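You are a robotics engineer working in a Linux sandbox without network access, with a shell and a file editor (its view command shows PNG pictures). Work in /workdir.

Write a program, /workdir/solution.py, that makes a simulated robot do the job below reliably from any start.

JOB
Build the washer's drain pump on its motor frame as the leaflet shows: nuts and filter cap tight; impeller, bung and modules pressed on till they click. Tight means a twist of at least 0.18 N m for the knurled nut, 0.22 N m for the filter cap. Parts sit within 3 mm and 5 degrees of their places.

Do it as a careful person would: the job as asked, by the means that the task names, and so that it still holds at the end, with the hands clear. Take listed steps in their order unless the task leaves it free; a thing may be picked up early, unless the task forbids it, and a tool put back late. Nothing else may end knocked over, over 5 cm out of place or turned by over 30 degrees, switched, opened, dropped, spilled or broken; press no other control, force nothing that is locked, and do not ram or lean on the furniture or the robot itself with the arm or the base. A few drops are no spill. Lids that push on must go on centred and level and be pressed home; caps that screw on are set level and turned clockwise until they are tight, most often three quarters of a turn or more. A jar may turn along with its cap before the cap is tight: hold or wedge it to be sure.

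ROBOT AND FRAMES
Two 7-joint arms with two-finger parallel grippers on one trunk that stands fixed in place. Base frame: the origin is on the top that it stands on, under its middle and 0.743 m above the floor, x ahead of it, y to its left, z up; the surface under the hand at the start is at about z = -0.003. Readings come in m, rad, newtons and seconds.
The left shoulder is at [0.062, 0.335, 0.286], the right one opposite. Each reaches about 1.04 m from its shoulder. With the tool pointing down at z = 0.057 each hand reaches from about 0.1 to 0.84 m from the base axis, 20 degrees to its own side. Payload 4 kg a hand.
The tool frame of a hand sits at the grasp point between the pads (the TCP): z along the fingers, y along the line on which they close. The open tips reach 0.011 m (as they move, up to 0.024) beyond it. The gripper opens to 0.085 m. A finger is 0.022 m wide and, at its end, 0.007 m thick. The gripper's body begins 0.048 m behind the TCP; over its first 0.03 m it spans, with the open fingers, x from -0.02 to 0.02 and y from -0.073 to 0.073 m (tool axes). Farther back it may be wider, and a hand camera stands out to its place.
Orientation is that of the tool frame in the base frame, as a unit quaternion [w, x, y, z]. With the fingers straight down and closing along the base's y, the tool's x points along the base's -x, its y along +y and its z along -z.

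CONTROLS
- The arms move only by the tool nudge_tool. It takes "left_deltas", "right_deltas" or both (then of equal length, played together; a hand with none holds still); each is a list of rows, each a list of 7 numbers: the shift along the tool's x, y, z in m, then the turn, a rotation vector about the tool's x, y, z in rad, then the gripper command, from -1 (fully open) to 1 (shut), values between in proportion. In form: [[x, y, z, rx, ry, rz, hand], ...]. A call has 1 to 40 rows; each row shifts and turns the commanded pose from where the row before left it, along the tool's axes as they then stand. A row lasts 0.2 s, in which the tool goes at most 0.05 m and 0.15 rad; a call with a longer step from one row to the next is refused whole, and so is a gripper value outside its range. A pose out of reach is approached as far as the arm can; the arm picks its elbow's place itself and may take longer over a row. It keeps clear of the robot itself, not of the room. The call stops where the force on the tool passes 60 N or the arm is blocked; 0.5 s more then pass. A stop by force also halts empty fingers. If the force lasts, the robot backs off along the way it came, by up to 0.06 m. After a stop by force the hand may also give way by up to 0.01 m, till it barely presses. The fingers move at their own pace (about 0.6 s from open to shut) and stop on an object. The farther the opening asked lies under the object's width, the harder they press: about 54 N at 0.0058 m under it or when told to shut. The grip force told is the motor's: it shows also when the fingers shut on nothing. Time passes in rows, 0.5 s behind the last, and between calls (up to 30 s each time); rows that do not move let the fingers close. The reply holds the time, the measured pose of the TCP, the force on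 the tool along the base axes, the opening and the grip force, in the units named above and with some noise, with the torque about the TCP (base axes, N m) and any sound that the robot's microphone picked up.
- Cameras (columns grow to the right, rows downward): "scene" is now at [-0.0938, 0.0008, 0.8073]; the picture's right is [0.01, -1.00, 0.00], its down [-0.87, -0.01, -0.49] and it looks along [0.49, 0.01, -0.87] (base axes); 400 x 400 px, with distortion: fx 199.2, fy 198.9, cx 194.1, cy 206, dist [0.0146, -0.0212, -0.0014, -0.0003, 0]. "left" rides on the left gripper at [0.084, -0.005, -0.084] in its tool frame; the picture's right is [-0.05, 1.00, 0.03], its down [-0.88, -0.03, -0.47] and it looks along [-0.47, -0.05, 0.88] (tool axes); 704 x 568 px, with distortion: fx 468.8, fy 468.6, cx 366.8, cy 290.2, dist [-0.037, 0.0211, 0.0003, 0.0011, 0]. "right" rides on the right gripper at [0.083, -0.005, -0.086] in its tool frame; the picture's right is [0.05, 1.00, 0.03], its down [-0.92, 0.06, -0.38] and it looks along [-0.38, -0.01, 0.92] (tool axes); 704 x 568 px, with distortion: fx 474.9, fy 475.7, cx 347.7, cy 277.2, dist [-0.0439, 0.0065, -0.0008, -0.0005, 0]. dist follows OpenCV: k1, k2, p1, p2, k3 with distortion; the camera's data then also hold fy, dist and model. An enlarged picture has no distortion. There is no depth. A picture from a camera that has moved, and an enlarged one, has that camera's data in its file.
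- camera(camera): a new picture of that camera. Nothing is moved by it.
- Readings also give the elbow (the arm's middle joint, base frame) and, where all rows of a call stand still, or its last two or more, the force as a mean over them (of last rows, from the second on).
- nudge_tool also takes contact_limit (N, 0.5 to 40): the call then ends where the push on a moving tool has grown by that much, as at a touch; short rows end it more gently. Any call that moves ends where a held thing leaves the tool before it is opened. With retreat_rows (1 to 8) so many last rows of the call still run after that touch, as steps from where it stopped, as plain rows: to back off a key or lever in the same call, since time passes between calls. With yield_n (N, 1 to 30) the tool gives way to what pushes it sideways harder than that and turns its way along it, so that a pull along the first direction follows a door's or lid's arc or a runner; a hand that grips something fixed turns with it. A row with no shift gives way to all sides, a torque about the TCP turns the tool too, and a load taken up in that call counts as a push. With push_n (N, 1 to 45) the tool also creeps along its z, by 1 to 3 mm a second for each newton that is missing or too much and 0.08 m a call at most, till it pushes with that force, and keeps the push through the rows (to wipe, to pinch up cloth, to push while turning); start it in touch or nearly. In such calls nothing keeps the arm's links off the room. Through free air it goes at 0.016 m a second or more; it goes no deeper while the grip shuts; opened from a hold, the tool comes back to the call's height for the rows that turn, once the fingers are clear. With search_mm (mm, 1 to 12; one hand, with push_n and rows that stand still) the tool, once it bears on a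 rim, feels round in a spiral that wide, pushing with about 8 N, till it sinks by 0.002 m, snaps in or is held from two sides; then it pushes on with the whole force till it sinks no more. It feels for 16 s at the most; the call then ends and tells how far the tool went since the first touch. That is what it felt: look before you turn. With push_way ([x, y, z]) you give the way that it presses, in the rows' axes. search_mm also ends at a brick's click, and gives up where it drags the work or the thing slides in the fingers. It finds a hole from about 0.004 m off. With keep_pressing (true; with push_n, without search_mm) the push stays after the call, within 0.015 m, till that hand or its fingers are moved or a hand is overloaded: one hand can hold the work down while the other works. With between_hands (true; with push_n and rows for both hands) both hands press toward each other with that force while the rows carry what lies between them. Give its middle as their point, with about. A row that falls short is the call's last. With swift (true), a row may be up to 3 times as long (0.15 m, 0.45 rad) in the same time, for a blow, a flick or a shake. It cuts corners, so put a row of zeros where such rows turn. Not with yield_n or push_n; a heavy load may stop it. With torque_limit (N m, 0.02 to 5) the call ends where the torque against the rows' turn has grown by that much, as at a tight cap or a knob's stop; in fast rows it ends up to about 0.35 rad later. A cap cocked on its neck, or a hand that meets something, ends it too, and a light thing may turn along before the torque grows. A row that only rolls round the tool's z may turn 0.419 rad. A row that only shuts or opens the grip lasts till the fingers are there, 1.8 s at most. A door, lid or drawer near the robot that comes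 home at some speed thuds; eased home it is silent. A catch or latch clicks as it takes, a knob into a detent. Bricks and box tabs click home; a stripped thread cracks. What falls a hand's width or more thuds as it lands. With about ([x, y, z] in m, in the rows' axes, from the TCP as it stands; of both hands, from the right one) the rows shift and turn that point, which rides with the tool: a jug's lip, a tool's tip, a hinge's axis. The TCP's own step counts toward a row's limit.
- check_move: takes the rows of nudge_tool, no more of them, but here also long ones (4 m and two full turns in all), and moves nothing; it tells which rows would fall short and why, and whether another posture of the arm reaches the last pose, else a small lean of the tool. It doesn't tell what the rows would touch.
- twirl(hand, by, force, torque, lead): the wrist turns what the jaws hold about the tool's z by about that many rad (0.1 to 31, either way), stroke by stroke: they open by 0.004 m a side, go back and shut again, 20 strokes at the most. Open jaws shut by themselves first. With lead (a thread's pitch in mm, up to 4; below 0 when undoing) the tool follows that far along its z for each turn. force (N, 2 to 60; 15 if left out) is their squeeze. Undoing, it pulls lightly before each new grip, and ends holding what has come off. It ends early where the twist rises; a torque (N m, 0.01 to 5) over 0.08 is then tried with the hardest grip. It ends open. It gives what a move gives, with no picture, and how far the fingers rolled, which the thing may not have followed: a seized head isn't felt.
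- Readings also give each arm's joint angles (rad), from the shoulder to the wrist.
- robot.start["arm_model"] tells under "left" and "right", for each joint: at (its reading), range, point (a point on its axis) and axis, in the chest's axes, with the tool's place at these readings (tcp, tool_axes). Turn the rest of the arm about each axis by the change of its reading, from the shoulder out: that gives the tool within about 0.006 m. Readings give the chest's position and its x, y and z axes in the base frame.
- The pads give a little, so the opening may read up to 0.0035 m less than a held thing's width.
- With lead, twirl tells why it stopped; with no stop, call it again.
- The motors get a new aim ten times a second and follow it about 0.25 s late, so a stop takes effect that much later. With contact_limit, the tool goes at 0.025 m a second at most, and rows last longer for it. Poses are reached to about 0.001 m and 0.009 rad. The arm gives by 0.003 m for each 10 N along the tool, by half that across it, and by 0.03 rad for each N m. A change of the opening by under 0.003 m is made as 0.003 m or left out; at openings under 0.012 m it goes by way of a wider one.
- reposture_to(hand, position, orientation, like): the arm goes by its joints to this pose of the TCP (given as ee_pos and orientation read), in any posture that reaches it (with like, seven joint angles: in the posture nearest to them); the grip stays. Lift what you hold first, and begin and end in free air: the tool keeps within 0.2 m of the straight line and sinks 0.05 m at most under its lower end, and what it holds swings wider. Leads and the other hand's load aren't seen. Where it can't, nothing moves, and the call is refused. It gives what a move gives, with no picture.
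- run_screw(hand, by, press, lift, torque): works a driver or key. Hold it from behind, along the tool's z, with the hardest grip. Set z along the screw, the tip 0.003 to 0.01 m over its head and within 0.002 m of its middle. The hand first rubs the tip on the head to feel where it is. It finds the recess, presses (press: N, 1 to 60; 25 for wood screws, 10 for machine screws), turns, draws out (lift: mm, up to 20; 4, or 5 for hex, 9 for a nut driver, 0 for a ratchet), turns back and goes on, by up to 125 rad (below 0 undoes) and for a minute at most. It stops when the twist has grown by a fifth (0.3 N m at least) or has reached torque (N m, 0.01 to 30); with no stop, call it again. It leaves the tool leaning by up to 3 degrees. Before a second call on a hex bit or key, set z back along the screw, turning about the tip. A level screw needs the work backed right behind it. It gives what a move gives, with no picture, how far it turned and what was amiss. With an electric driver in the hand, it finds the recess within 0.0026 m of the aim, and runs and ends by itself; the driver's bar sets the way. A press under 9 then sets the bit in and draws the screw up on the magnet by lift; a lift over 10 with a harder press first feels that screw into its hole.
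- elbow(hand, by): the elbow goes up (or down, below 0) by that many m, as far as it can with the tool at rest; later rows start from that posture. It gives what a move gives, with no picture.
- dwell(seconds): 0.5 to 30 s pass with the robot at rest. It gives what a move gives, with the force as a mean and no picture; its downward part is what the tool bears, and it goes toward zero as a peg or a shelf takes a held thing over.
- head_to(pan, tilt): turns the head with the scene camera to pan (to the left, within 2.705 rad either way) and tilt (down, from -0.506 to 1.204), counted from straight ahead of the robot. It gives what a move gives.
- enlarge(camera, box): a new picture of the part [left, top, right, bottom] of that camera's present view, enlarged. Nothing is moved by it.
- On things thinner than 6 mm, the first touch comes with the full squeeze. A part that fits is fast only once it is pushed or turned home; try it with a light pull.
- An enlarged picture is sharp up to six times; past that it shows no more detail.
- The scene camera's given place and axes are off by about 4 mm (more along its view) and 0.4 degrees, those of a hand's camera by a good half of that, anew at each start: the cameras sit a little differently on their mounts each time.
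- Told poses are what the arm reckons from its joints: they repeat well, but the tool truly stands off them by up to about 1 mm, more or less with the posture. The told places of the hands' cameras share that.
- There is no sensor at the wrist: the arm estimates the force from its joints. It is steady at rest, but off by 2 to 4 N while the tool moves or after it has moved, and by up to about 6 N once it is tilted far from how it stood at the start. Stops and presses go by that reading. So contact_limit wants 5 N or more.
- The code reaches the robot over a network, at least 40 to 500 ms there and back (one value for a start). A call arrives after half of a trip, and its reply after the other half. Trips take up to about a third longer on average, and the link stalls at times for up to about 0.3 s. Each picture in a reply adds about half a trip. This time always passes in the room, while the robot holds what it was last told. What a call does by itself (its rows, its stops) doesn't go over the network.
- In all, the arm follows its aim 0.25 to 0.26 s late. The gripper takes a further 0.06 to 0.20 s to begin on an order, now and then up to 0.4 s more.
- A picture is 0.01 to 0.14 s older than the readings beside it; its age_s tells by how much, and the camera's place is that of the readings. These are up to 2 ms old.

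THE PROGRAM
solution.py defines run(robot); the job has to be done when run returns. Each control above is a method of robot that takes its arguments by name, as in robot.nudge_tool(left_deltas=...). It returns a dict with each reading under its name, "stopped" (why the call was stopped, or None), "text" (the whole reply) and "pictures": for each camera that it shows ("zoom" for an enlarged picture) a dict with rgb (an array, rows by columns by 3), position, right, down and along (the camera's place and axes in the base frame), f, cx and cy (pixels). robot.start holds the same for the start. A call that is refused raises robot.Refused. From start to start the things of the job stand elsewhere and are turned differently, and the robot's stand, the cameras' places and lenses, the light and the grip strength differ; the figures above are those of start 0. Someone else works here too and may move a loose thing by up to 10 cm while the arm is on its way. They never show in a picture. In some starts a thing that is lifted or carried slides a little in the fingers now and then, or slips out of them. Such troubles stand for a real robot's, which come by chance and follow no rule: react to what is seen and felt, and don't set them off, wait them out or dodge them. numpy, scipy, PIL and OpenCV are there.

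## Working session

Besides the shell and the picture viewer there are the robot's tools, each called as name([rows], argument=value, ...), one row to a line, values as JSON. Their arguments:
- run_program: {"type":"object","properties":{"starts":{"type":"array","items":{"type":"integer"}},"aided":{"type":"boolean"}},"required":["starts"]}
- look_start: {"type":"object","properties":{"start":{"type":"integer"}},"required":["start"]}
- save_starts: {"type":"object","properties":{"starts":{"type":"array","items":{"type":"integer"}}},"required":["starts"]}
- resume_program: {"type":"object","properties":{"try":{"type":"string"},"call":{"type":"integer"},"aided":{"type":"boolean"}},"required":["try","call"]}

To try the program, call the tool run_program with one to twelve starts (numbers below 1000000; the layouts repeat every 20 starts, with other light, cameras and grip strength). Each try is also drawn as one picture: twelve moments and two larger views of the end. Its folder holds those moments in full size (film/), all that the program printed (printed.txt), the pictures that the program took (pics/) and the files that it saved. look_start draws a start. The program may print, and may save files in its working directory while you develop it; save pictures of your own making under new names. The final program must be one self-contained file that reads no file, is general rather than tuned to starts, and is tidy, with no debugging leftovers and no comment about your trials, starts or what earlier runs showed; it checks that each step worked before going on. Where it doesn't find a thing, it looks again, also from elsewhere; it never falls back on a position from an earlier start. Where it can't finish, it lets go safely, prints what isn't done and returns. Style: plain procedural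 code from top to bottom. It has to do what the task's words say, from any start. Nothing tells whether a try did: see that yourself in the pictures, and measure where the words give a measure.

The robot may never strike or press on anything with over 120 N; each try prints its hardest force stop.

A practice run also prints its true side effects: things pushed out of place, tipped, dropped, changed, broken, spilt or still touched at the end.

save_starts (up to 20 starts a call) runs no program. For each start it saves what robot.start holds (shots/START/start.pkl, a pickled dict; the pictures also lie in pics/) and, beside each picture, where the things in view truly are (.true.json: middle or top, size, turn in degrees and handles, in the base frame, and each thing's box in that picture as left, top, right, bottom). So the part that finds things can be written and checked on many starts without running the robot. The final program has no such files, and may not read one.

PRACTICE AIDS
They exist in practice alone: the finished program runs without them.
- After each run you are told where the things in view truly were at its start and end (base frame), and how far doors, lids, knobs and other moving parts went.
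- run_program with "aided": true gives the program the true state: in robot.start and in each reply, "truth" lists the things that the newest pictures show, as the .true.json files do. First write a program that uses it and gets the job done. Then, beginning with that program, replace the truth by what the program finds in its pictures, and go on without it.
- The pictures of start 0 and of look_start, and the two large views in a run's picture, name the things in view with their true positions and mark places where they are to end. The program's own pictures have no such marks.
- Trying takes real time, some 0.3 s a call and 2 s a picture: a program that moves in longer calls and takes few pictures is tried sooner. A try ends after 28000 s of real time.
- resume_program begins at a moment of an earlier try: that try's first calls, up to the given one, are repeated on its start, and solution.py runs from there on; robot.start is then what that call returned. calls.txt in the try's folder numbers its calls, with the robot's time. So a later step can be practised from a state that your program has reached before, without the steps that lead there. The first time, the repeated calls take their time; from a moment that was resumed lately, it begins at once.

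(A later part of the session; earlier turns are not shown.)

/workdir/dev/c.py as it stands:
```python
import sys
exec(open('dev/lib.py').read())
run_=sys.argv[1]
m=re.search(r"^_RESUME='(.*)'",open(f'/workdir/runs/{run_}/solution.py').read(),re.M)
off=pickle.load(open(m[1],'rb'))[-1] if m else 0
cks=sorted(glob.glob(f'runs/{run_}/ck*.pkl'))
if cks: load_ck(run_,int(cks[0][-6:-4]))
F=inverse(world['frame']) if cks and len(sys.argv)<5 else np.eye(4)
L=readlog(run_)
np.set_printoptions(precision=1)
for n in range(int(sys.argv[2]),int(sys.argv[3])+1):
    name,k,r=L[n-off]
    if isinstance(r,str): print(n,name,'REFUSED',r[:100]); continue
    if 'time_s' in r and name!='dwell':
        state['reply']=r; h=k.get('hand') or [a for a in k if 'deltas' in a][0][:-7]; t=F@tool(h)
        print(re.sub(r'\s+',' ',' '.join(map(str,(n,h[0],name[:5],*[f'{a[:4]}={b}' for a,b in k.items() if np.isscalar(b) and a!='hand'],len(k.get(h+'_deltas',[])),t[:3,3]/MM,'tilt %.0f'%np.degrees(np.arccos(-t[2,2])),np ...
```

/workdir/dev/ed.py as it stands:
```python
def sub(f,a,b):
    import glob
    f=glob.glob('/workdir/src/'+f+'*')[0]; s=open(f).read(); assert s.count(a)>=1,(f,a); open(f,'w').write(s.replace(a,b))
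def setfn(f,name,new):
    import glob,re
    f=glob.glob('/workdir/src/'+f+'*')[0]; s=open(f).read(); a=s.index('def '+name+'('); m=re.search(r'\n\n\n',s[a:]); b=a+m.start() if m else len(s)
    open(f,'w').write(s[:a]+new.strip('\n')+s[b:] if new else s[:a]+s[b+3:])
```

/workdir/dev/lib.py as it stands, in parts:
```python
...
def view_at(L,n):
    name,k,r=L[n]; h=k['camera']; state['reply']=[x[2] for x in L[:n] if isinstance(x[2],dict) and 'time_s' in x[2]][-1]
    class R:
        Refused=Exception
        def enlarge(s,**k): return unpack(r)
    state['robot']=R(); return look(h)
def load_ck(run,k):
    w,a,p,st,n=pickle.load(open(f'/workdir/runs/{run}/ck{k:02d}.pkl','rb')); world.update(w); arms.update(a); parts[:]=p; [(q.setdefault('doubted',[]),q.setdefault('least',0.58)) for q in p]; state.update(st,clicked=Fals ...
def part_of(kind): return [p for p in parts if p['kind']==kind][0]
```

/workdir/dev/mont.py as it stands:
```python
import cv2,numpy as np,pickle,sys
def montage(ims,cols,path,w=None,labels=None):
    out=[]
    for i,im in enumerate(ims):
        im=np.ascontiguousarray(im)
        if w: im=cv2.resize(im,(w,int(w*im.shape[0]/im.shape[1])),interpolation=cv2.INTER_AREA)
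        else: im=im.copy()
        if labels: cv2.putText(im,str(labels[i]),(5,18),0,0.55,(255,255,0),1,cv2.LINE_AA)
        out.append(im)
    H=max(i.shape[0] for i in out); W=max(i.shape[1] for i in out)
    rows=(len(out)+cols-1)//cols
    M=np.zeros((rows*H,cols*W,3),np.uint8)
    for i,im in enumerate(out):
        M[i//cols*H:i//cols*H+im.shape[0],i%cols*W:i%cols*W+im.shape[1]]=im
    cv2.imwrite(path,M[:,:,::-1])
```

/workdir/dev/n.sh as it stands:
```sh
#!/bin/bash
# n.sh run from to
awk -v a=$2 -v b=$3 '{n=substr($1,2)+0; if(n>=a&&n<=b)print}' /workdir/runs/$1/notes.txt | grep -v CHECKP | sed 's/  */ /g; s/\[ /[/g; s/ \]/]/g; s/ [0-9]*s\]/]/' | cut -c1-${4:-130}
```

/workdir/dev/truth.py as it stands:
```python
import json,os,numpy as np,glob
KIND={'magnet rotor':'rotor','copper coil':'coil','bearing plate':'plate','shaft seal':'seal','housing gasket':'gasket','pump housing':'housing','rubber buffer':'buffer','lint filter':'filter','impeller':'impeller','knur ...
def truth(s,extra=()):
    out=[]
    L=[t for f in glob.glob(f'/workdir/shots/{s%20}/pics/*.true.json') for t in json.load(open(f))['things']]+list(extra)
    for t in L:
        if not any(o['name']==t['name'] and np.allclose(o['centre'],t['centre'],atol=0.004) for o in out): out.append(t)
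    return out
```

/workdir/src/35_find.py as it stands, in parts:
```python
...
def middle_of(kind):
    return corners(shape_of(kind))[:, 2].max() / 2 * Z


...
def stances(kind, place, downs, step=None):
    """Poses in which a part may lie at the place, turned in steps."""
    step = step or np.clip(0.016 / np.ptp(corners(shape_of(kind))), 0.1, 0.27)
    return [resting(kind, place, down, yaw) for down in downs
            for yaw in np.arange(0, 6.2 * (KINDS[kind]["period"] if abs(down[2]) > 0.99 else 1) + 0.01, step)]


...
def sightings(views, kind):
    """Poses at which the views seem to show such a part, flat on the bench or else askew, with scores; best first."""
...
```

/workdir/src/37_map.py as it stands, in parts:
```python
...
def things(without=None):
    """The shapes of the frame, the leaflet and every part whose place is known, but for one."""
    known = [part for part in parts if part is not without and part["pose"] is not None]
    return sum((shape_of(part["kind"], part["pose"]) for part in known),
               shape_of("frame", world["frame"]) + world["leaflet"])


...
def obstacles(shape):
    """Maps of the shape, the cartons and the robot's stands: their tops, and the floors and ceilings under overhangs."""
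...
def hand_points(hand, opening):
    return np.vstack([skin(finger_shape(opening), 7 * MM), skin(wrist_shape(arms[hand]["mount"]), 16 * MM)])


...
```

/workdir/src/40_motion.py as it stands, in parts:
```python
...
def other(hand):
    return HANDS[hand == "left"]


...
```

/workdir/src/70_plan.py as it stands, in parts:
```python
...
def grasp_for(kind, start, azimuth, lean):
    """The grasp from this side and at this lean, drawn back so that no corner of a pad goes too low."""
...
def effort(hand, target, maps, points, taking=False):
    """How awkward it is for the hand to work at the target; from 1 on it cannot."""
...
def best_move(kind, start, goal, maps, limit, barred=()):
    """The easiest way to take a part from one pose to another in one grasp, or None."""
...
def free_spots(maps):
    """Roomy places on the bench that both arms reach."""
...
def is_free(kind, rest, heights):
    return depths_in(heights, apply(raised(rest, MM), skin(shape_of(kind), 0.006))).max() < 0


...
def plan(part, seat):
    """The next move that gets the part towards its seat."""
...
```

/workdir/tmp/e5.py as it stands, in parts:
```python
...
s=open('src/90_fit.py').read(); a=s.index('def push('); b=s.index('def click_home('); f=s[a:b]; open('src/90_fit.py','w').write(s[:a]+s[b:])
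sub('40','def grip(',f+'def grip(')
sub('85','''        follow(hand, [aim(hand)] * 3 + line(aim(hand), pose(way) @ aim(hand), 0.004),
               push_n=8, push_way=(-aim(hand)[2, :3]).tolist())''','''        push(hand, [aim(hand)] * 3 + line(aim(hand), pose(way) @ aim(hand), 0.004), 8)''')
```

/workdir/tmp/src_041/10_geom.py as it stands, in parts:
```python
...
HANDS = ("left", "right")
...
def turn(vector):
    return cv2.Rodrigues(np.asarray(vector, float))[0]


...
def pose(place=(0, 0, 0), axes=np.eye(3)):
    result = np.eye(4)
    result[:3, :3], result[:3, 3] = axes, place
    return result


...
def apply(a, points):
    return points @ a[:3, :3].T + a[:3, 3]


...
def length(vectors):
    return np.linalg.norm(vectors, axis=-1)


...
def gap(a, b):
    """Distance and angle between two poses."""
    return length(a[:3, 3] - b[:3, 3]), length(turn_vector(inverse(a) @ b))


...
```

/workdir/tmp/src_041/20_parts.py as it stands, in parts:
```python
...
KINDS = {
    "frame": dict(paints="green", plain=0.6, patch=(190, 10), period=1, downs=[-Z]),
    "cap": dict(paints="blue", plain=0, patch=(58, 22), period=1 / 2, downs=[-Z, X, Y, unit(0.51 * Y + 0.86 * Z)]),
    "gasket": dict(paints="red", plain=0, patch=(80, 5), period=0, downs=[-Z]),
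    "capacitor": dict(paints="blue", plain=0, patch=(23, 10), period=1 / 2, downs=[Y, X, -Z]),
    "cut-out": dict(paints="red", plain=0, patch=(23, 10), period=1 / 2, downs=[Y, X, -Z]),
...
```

```bash
cd /workdir && dev/n.sh 044_start87 760 1000 120 | grep -E "plan|exam" | head -8; echo; dev/n.sh 044_start90 600 800 120 | grep -E "plan|exam"| head -8; echo; dev/n.sh 044_start92 240 520 120 | grep -E "plan|exam|slip"; cat > dev/t58.py <<'E'
exec(open('dev/lib.py').read())
for R,n in (('044_start87',(974,1010)),('044_start90',(799,830))):
    k=int([l for l in open(f'runs/{R}/notes.txt') if 'examined' in l and int(l.split()[0][1:])>n[0]][0].split()[0][1:])
    f=open(f'runs/{R}/log.pkl','rb'); L=[pickle.load(f) for _ in range(k+1)]; load_ck(R,14); p=part_of('capacitor'); p['pose']=None
    v=[view_at(L,i) for i in range(k-14,k+1) if L[i][0]=='enlarge'][-3:]; w=sightings(v,'capacitor')[0][0]; m=obstacles(things(p)); print(free_spots(m))
    for T in (w,w@pose(2*middle_of('capacitor'),turn(np.pi*Y))):
        p['pose']=T; b=best_move('capacitor',T,p['seat'],m,4); s=plan(p,p['seat']); print(T[:3,2:].T.ravel(),b and (b['cost'],b['hand']),'plan',s['hand'],s['cost'],s['goal'][:3,2:].T.ravel())
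        if 'halfway' in s: b=best_move('capacitor',s['goal'],p['seat'],m,4); print('  then',b['cost'],b['hand'])
    for h in HANDS:
        print(h,['%.2f'%effort(h,p['seat']@grasp_for('capacitor',p['seat'],np.pi/2,-l),m,hand_points(h,0.027)) for l in np.radians([20,30,40,50,60])],['%.2f'%effort(h,p['seat']@grasp_for('capacitor',p['seat'],-np.pi/2,l),m,hand_points(h,0.027)) for l in np.radians([20,30,40,50,60])])
E
python dev/t58.py
```

```text
[791] pic examined capacitor 4 [('0.97', 'up -0.00', '0')]
[798] == plan capacitor left 0.05 lean -0 halfway
[828] pic examined capacitor 3 [('0.97', 'up -0.00', '0'), ('0.48', 'up 1.00', '-0')]
[834] == plan capacitor right 0.00 lean 0 halfway
[868] pic examined capacitor 3 [('0.97', 'up -0.00', '-0'), ('0.49', 'up 1.00', '-0')]
[874] == plan capacitor right 0.00 lean 0 halfway
[908] pic examined capacitor 3 [('0.97', 'up 0.00', '0')]
[914] == plan capacitor right 0.00 lean 0 halfway

[629] pic examined capacitor 3 [('0.91', 'up 0.00', '-0'), ('0.38', 'up 1.00', '-0')]
[635] == plan drag capacitor right 0.07 [13.39 -32.34 0.] [0. -0. -1.]
[659] pic examined capacitor 3 [('0.91', 'up 0.00', '-0'), ('0.50', 'up -0.00', '-0')]
[665] == plan capacitor right 0.00 lean 0 halfway
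[694] pic examined capacitor 3 [('0.94', 'up -0.00', '-0')]
[700] == plan capacitor left 0.00 lean 0 halfway
[733] pic examined capacitor 3 [('0.94', 'up -0.00', '-0')]
[739] == plan capacitor left 0.00 lean -0 halfway

[240] !!!! TROUBLE the seal slipped out of the fingers
[267] pic examined seal 4 [('0.90', 'up -0.00', '9')]
[267] == plan drag seal left 0.47 [-60. 0. 0.] [-0. 0. -1.]
[305] pic examined seal 4 [('0.91', 'up 0.01', '9')]
[305] == plan drag seal right 0.12 [-60. 0. 0.] [-0. -0. -1.]
[335] pic examined seal 4 [('0.98', 'up -0.00', '-0')]
[335] == plan drag seal left 0.07 [-35. 0. 0.] [-0. 0. -1.]
[369] pic examined seal 4 [('0.97', 'up -0.00', '-0')]
[369] == plan drag seal right 0.07 [-35. 0. 0.] [-0. -0. -1.]
[398] pic examined seal 4 [('0.99', 'up 0.00', '-0')]
[398] == plan seal left 0.02 lean 10 halfway
[433] pic examined seal 3 [('0.98', 'up 1.00', '-0')]
[433] == plan seal left 0.00 lean 0 
[468] == plan impeller right 0.00 lean -0 
[498] == plan housing right 0.00 lean -0 
[array([ 0.262,  0.046, -0.005]), array([ 0.192, -0.026, -0.005]), array([ 0.328,  0.122, -0.005])]
[-0.003 -1.    -0.     0.261  0.06   0.002] (np.float64(0.2577326293908382), 'left') plan left 0.2577326293908382 [ 0.     0.     1.     0.446 -0.058  0.013]
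[0.003 1.    0.    0.261 0.036 0.002] None plan right 0.000967609592962041 [0.    1.    0.    0.262 0.034 0.002]Traceback (most recent call last):
  File "/workdir/dev/t58.py", line 8, in <module>
    if 'halfway' in s: b=best_move('capacitor',s['goal'],p['seat'],m,4); print('  then',b['cost'],b['hand'])
                                                                                        ~^^^^^^^^
TypeError: 'NoneType' object is not subscriptable
```

```bash
cd /workdir && python - <<'E'
exec(open('dev/ed.py').read())
setfn('70','best_detour','''
def best_detour(part, seat, maps, limit):
    """The easiest move to a rest on the bench from which the part gets to its seat, or else more upright; or None."""
    kind, start, spots, best = part["kind"], part["pose"], free_spots(maps), None
    rests = [rest for down in KINDS[kind]["downs"] for spot in spots for rest in stances(kind, spot, [down], np.pi / 4)
             if rest[2, 2] > start[2, 2] - 0.5 and is_free(kind, rest, maps["tops"][4])]
    rests.sort(key=lambda rest: -round(rest[2, 2]))
    # A part that lies at one of the free spots can be turned up from there as well as from any other.
    settled = length((apply(start, middle_of(kind)) - spots)[:, :2]).min() < 0.02
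    routes = [(rest, seat, 0) for rest in rests]
    routes += [(rest, goal, 0.8 - 0.4 * goal[2, 2]) for rest in rests for goal in rests
               if goal[2, 2] - 0.5 > rest[2, 2] > start[2, 2] + settled - 0.5 and gap(goal, rest)[0] < 0.06]
    firsts = {}
    for rest, goal, toll in routes:
        if id(rest) not in firsts:
            firsts[id(rest)] = best_move(kind, start, rest, maps, limit, part["barred"])
        first = firsts[id(rest)]
        second = first and best_move(kind, rest, goal, maps, limit - first["cost"] - toll)
        if second:
            best, limit = dict(first, halfway=True), first["cost"] + second["cost"] + toll - 0.05
            if limit - toll < 0.2:
                break
    return best
''')
E
sed -i "s/print('  then',b\['cost'\],b\['hand'\])/print('  then',b and b['cost'])/" dev/t58.py; time python dev/t58.py; python - <<'E'
exec(open('dev/lib.py').read())
for R in ('044_start90','044_start96'):
    f=open(f'runs/{R}/log.pkl','rb')
    for i in range(3000):
        try: n,k,r=pickle.load(f)
        except Exception: break
        if isinstance(r,dict) and 'passed its limit' in str(r.get('stopped')): print(R,i,n,r['stopped'][:80])
E
```

```text
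[array([ 0.262,  0.046, -0.005]), array([ 0.192, -0.026, -0.005]), array([ 0.328,  0.122, -0.005])]
[-0.003 -1.    -0.     0.261  0.06   0.002] (np.float64(0.2577326293908382), 'left') plan left 0.2577326293908382 [ 0.     0.     1.     0.446 -0.058  0.013]
[0.003 1.    0.    0.261 0.036 0.002] None plan left 0.005695773718988447 [-0.707 -0.707  0.     0.271  0.055  0.002]
  then 0.257862906258514
left ['1.01', '0.53', '0.53', '0.55', '1.85'] ['1.01', '0.53', '0.55', '0.56', 'inf']
right ['1.01', '0.52', '0.57', '0.62', '0.98'] ['1.01', '0.54', 'inf', 'inf', 'inf']
[array([ 0.32 , -0.056, -0.004]), array([ 0.242,  0.008, -0.004]), array([ 0.332,  0.052, -0.004])]
[ 0.017  1.    -0.     0.321 -0.068  0.004] (np.float64(0.8608830384284905), 'left') plan left 0.000836039148978321 [-0.707  0.707  0.     0.329 -0.065  0.004]
  then 0.2729135838707719
[-0.017 -1.     0.     0.321 -0.042  0.004] (np.float64(0.3579943772446518), 'right') plan right 0.3579943772446518 [ 0.     0.     1.     0.453 -0.02   0.016]
left ['1.01', '0.53', '0.53', '0.55', '0.61'] ['1.01', '0.53', '0.55', 'inf', 'inf']
right ['1.01', '0.52', '0.53', '0.56', '0.58'] ['1.01', '0.54', 'inf', 'inf', 'inf']
044_start90 382 nudge_tool stopped in row 6 (right hand): the force on the tool passed its limit at 60 N (t
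044_start96 801 nudge_tool stopped in row 4 (right hand): the force on the tool passed its limit at 60 N (t
real	0m44.588s
user	0m46.293s
sys	0m0.330s
```

```bash
cd /workdir && ./mk && wc -l solution.py src/*.py && cat dev/wrap.py && python dev/c.py 044_start90 378 385; python dev/c.py 044_start96 797 804
```

```text
  2115 solution.py
   161 src/10_geom.py
    81 src/20_parts.py
    25 src/25_hand.py
   113 src/30_fit.py
   281 src/35_find.py
   142 src/37_map.py
   242 src/40_motion.py
    58 src/50_look.py
   163 src/60_survey.py
   199 src/70_plan.py
   127 src/80_track.py
   159 src/85_hold.py
   324 src/90_fit.py
  4190 total


# ---- dev logging wrapper
import pickle as _pickle, time as _time, os as _os, copy as _copy
np.set_printoptions(precision=2,suppress=True,linewidth=200)
_LOG=open('log.pkl','wb'); _NOTES=open('notes.txt','w'); _N=[0]
def note(*a):
    print(f"[{_N[0]} {state['reply']['time_s']:.0f}s]",*a,file=_NOTES,flush=True)
_STD=('time_s','left_','right_','chest','head','left j','right j')
def extra(r): return [l for l in r['text'].split('\n') if not l.startswith(_STD)]
def checkpoint():
    k=sum(bool(p.get('fitted')) for p in parts)
    _pickle.dump((world,arms,parts,{n:state[n] for n in ('cameras','chest')},_N[0]),open(f'ck{k:02d}.pkl','wb')); note('CHECKPOINT',k)
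    if k>=_STOP: raise _Done()
class _Done(BaseException): pass
_RESUME=None; _LOST=None; _STOP=99
def resumed(): return bool(_RESUME)
_wake=wake
def wake(robot):
    if not _RESUME: return _wake(robot)
    w,a,p,st,_N[0]=_pickle.load(open(_RESUME,'rb')); world['blue side']=1; world.update(w); arms.update(a); parts[:]=p; [(q.setdefault('doubted',[]),q.setdefault('least',0.58)) for q in p]; state.update(st,clicked=False,robot=robot,reply=robot.start)
    if 'time_s' not in robot.start: call('dwell',seconds=0.5)
    if _LOST:
        for h in HANDS: reckon_aim(h,True); arms[h]['opening']=min(float(reading(h,'grip_width')),OPEN)
        [q for q in parts if not q['fitted']][0].update(pose=None,last=np.array([*_LOST,world['level']]),examined=False)
def _pack(r):
    r=dict(r); r['pictures']={k:dict(p,rgb=cv2.imencode('.png',np.asarray(p['rgb']),[cv2.IMWRITE_PNG_COMPRESSION,1])[1]) for k,p in r.get('pictures',{}).items()}; return r
class _Spy:
    def __init__(s,r): s.r=r; s.start=r.start; s.Refused=r.Refused; _pickle.dump(('start',{},_pack(r.start)),_LOG)
    def __getattr__(s,n):
        def f(**k):
            _N[0]+=1
            try: r=getattr(s.r,n)(**k)
            except s.r.Refused as e: _pickle.dump((n,k,str(e)),_LOG); note('REFUSED',n,e); raise
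            _pickle.dump((n,k,_pack(r)),_LOG); _LOG.flush(); return r
        return f
_run=run
def run(robot):
    try: _run(_Spy(robot))
    except _Done: pass
379 r nudge 36 [-258.9 -231.6 104.4] tilt 29 [ 1.3 -1.1 0. ] w0.0 
380 r nudge 2 [-258.4 -232. 95. ] tilt 29 [1.1 0.4 0.8] w0.0 
381 r nudge cont=6 19 [-257.9 -231.2 35.5] tilt 28 [ 0.5 -1.1 1.2] w0.0 stopped in row 17 (right hand): the force on the tool changed by as much as was asked; the
382 r nudge push=8 12 [-260.6 -227.6 35.7] tilt 29 [ 0.5 -1.4 2.2] w10.1 stopped in row 6 (right hand): the force on the tool passed its limit at 60 N (the reading
383 r nudge 8 [-259.9 -226.9 95.9] tilt 29 [ 0.6 0.1 -0.5] w0.0 
384 r nudge 2 [-259.9 -226.8 105.4] tilt 29 [ 1.1 -0.5 -0.9] w0.0 
797 r nudge push=29 6 [ -1.3 -48.2 133.9] tilt 1 [-4.7 -4.3 28.5] w0.0 
798 r nudge push=33 6 [ -1.7 -48.1 133.8] tilt 1 [-5.8 -4.7 34.2] w0.0 
799 r nudge push=37 6 [ -1.5 -48.2 133.7] tilt 1 [-5.2 -2.1 37.9] w0.0 
800 r nudge push=41 6 [ -1.6 -48.3 133.6] tilt 1 [-5.7 -3.1 40.9] w0.0 
801 r nudge push=45 6 [ 0.5 -48.5 130.3] tilt 1 [-2.6 -2.3 2.7] w0.0 snap stopped in row 4 (right hand): the force on the tool passed its limit at 60 N (the reading
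802 r nudge 8 [ 0.2 -48.5 190.4] tilt 2 [-2.9 -1.1 0. ] w0.0 
803 r nudge 1 [ 0.1 -48.6 190.3] tilt 2 [-2.9 -0.9 0.1] w40.0 
```

```bash
cd /workdir && dev/n.sh 044_start90 360 400 220; cat src/70_plan.py
```

```text
[363] kept 0.99/0.97
[364] frame 0.74 [-0.06 -0.04 0.21]
[367] tip [-0.19 -0.54 -5.02] [0.8 0. -0.2]
[368] kept 0.91/0.97
[369] lowered [-0.19 -0.24 0.15] [0.1 0.1 0.3]
[370] kept 0.78/0.97
[370] slip 0.76 0.78 [0.11 0.06 0.2] [-0.02 -0.69 -0.01] gap 0.06
[370] end [-0.19 -0.24 0.15]
[373] frame 0.79 [0.11 -0.25 0.18]
[374] pic seat buffer 0.81 [-0.24 -0.32 -0.79] 0.44
[374] == plan drag buffer right 0.62 [32.34 13.39 0.] [0.24 0.42 -0.88]
[381] drag from [1.59 -0.36 0.38]
[382] push 8 {} [0.5 -1.4 2.2] [246.3 258.1 32.1] ['stops so far: 1, the hardest at 60 N', 'stopped in row 6 (right hand): the force on the tool passed its limit at 60 N (the readings are from after the stop); the comman
[382] dragged [4.79 2.74 0.58] [0.5 -1.4 2.2] [274.83 270.45 0.8] ['stops so far: 1, the hardest at 60 N', 'stopped in row 6 (right hand): the force on the tool passed its limit at 60 N (the readings are from after the s
[395] seems buffer [243.67 255.65 0.8] 0.99 up 1.0
# ---------------------------------------------------------------- choosing a grasp
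# A grasp is the tool's pose in the part's frame. The jaws always close across the part's axis.

# Per kind, in mm: the width between the jaws, the height of the grip's middle, how far the tips
# pass it, and the height under which they must not go.
GRIPS = {
    "rotor": (23, 19, 8, 3), "coil": (28, 15, 8, 2), "plate": (38.8, 15, 5, 10), "gasket": (56, 4, 2.5, 1.5),
    "seal": (22, 7, 2, 5), "impeller": (31, 7, 4, 2), "housing": (52, 52, 8, 44), "buffer": (18, 4.5, 2.5, 2),
    "nut": (26, 11, 2, 3), "filter": (37.6, 40, 4, 36), "cap": (59, 20, 6, 5), "capacitor": (22, 17, 4, 2),
    "cut-out": (22, 17, 4, 2), "bung": (16, 12, 5, 2),
}
DELICATE = {"gasket": 6, "seal": 1, "buffer": 1, "impeller": 1, "bung": 0.5}
LEANS = sorted(np.radians(range(-170, 181, 10)), key=abs)
SEATED = 0.0028


def width_of(kind):
    return GRIPS[kind][0] * world["scale"] * MM


def jaws_for(kind, start):
    """How wide a part at this pose is between the jaws, and from which sides (in 24ths of a turn) they take it."""
    width, sides = GRIPS[kind][0], range(0, 24, 6 if KINDS[kind]["period"] == 1 / 4 else 1)
    if kind in MODULES:
        width, sides = (22, (6, 18)) if abs(start[2, 0]) < 0.7 else (15, (0, 12))
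    elif kind == "impeller" and start[2, 2] < 0.5:
        width, sides = 23.6, range(3, 24, 6)
    elif kind == "plate" and start[2, 2] < -0.5:
        width, sides = 58, (0, 12)
    return width * world["scale"] * MM, sides


def grasp_for(kind, start, azimuth, lean):
    """The grasp from this side and at this lean, drawn back so that no corner of a pad goes too low."""
    _, middle, beyond, lowest = np.array(GRIPS[kind]) * world["scale"] * MM
    if start[2, 2] < 0.5 and kind != "housing":
        middle, beyond = middle if kind == "rotor" else (middle + 2 * middle_of(kind)[2]) / 3, max(beyond, 4 * MM)
    tips = downward(middle * Z, azimuth, lean)
    if kind == "plate" and start[2, 2] < -0.5:
        # A leaning hand takes the overturned plate by its near end, so that it can tip away from the hand.
        tips[:3, 3] = np.array([-70 * np.round(0.9 * tips[0, 2]), 0, 4]) * world["scale"] * MM
    tips = start @ tips @ pose(beyond * Z)
    floor = max(apply(start, lowest * Z)[2] if start[2, 2] > 0.9 else -1, bottom_of(kind, start) + 1.5 * MM)
    slope, lack = tips[2, 0], max(0, floor - tips[2, 3] + 0.011 * abs(tips[2, 0]))
    slide = min(0.005 if start[2, 2] > -0.5 else 0.008, lack / (abs(slope) + 1e-6), 0.015 * abs(slope))
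    back = (lack - slide * abs(slope)) / max(-tips[2, 2], 0.3) + tip_reach(jaws_for(kind, start)[0])
    return inverse(start) @ tips @ pose((np.sign(slope) * slide, 0, -back))


def leaving(kind, goal, grasp):
    """The tool's pose for leaving a part at the goal. On the bench a steep lean is eased:
    the part is let go on an edge, from which it tips onto its face."""
    target, points = goal @ grasp, corners(shape_of(kind, goal))
    lean = np.arctan2(target[2, 0], -target[2, 2])
    feet = points[points[:, 2] < world["level"] + 0.3 * MM]
    if abs(lean) < 0.45 or not len(feet):
        return target
    axis, middle = -np.sign(lean) * unit(target[:3, 1] * [1, 1, 0]), apply(goal, middle_of(kind))
    edge = feet[(feet @ np.cross(axis, Z)).argmax()]
    steepest = np.arctan2((edge - middle) @ np.cross(axis, Z), middle[2] - edge[2]) - 0.3
    return pose(edge, turn(max(min(abs(lean) - 0.45, steepest), 0) * axis)) @ pose(-edge) @ target


def in_sight(hand, target, point, maps):
    """Whether nothing on the bench would hide the point from the hand's camera at the target."""
    return depths_in(maps["tops"][1], np.linspace(point, apply(target, arms[hand]["mount"][:3, 3]), 100)[8:]).max() < 0


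def effort(hand, target, maps, points, taking=False):
    """How awkward it is for the hand to work at the target; from 1 on it cannot."""
    if target[2, 2] > -0.45:
        return np.inf
    cost = way_out(maps, target, points)[0] if taking else crowding(maps, target, points)
    joints = posture(hand, target) if cost < 2 else None
    if joints is None or posture(hand, raised(target, HOVER), 0.02) is None:
        return np.inf
    stretch = length(apply(target, WRIST) - shoulder(hand))
    blind = not in_sight(hand, target, apply(target, 0.02 * Z), maps)
    return (cost + 0.1 * (1 + target[2, 2]) + 0.002 * joints[6] ** 2 + 0.1 * blind
            + np.interp(stretch, [0.24, 0.33, 0.64, 0.71], [0.15, 0, 0, 0.05]))


def is_barred(barred, hand, target):
    """Whether the hand has failed before at about this pose."""
    return any(hand == whose and np.less(gap(target, tried), (0.02, 0.5)).all() for whose, tried in barred)


def best_move(kind, start, goal, maps, limit, barred=()):
    """The easiest way to take a part from one pose to another in one grasp, or None."""
    turns = {0: 1, 1 / 4: 6, 1 / 2: 12, 1: 24}[KINDS[kind]["period"]]
    width, sides = jaws_for(kind, start)
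    coming, going = ({hand: hand_points(hand, width + slack) for hand in HANDS} for slack in (0.008, 0.006))
    delicate = DELICATE.get(kind, 0) * (kind == "gasket" or bottom_of(kind, goal) > world["level"] + 0.03)
    slants = [abs((start @ downward(0, side * np.pi / 12))[2, 1]) for side in sides]
    sides, best = [side for side, slant in zip(sides, slants) if slant < min(slants) + 0.22], None
    for lean in LEANS:
        for hand in HANDS:
            takes = [side for side in sides if (start @ downward(0, side * np.pi / 12, lean))[2, 2] < -0.45]
            penalty = delicate * abs(lean) + (0.1 * abs(lean) + 0.5 * lean ** 2) * (start[2, 2] > 0.9)
            if not takes or penalty >= limit:
                continue
            grasp = spin(-takes[0] * np.pi / 12 * Z) @ grasp_for(kind, start, takes[0] * np.pi / 12, lean)
            grasps = [spin(side * np.pi / 12 * Z) @ grasp for side in range(24)]
            picks = {side: effort(hand, start @ grasps[side], maps, coming[hand], True) for side in takes
                     if not is_barred(barred, hand, start @ grasps[side])}
            for side in range(24):
                cost, take = min([(picks[take] + penalty, take) for take in picks if (side - take) % turns == 0],
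                                 default=(np.inf, 0))
                cost += effort(hand, leaving(kind, goal, grasps[side]), maps, going[hand]) if cost < limit else 0
                if cost < limit:
                    best = dict(cost=cost, hand=hand, grasp=grasps[take], goal=goal @ spin((side - take) * np.pi / 12 * Z))
                    limit = cost
    return best


def free_spots(maps):
    """Roomy places on the bench that both arms reach."""
    room = cv2.distanceTransform(np.uint8(maps["tops"][1] <= 0), cv2.DIST_L2, 5) * CELL
    spots = CORNER + CELL * grid(range(room.shape[1]), range(room.shape[0]))
    merit = np.minimum(room, 0.1) - 0.2 * np.maximum(length(spots - [0.3, 0]), 0.06) - 9 * (np.abs(spots[..., 0] - 0.35) > 0.2)
    chosen = []
    for _ in range(3):
        chosen.append(spots.reshape(-1, 2)[merit.argmax()])
        merit[length(spots - chosen[-1]) < 0.1] = -9
    return [np.r_[spot, world["level"]] for spot in chosen]


def is_free(kind, rest, heights):
    return depths_in(heights, apply(raised(rest, MM), skin(shape_of(kind), 0.006))).max() < 0


def touches(point, yaw, maps):
    """Ways to rest the shut fingers on a point, each with its effort, hand, tool pose and points; easiest first."""
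    targets = [downward(point, yaw + side * np.pi / 6, lean) @ pose((aside * MM, 0, -tip_reach(0))) for side in range(12)
               for lean, aside in ((0, 0), (0, 5), (0, -5), (0.25, 11), (-0.25, -11), (0.5, 11), (-0.5, -11), (0.8, 11))]
    options = []
    for hand in HANDS:
        points = hand_points(hand, 0)
        options += [(effort(hand, target, maps, points) + 10 * length((target[:3, 3] - point)[:2]), hand, target, points)
                    for target in targets]
    return sorted(options, key=lambda option: option[0])


def best_drag(part, maps, limit):
    """The easiest way to drag a part, with the shut fingers on its top, to where there is room to grip it; or None."""
    kind, start, best = part["kind"], part["pose"], None
    outline = corners(shape_of(kind, start))
    options = touches(outline[outline[:, 2] > outline[:, 2].max() - 2 * MM].mean(0), 0, maps)
    options = [option for option in options if not is_barred(part["barred"], *option[1:3])][:10]
    for way in np.vstack([circle(distance, 0, 16) for distance in (0.035, 0.06, 0.09, 0.13)]):
        end = pose(way) @ start
        toll = 2 * length(way) + 0.15 * (not is_free(kind, end, maps["tops"][-1]))
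        if toll < limit and all(is_free(kind, step, maps["tops"][0]) for step in line(start, end, 0.01)[1:]):
            costs = [toll + max(cost, effort(hand, pose(way) @ target, maps, points)) for cost, hand, target, points in options]
            after = best_move(kind, end, end, maps, limit - min(costs))
            if after:
                limit, (_, hand, target, _) = min(costs) + after["cost"], options[np.argmin(costs)]
                best = dict(cost=limit, hand=hand, grasp=inverse(start) @ target, drag=way)
    return best


def best_detour(part, seat, maps, limit):
    """The easiest move to a rest on the bench from which the part gets to its seat, or else more upright; or None."""
    kind, start, spots, best = part["kind"], part["pose"], free_spots(maps), None
    rests = [rest for down in KINDS[kind]["downs"] for spot in spots for rest in stances(kind, spot, [down], np.pi / 4)
             if rest[2, 2] > start[2, 2] - 0.5 and is_free(kind, rest, maps["tops"][4])]
    rests.sort(key=lambda rest: -round(rest[2, 2]))
    # A part that lies at one of the free spots can be turned up from there as well as from any other.
    settled = length((apply(start, middle_of(kind)) - spots)[:, :2]).min() < 0.02
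    routes = [(rest, seat, 0) for rest in rests]
    routes += [(rest, goal, 0.8 - 0.4 * goal[2, 2]) for rest in rests for goal in rests
               if goal[2, 2] - 0.5 > rest[2, 2] > start[2, 2] + settled - 0.5 and gap(goal, rest)[0] < 0.06]
    firsts = {}
    for rest, goal, toll in routes:
        if id(rest) not in firsts:
            firsts[id(rest)] = best_move(kind, start, rest, maps, limit, part["barred"])
        first = firsts[id(rest)]
        second = first and best_move(kind, rest, goal, maps, limit - first["cost"] - toll)
        if second:
            best, limit = dict(first, halfway=True), first["cost"] + second["cost"] + toll - 0.05
            if limit - toll < 0.2:
                break
    return best


def plan(part, seat):
    """The next move that gets the part towards its seat."""
    kind, start, maps = part["kind"], part["pose"], obstacles(things(part))
    best = best_move(kind, start, seat, maps, 4.0, part["barred"])
    if kind != "gasket" and (best is None or best["cost"] > 0.35):
        best = best_detour(part, seat, maps, best["cost"] - 0.35 if best else 4.0) or best
    if best is None or best["cost"] > 0.5 and not best_move(kind, start, start, maps, 1.0, part["barred"]):
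        best = best_drag(part, maps, min(best["cost"] if best else 9, 1.6)) or best
    if best is None:
        part.update(barred=[], doubted=part["doubted"] + [apply(start, middle_of(kind))])
        lose(part, start[:3, 3], "lies where neither hand gets at it")
    return best
```

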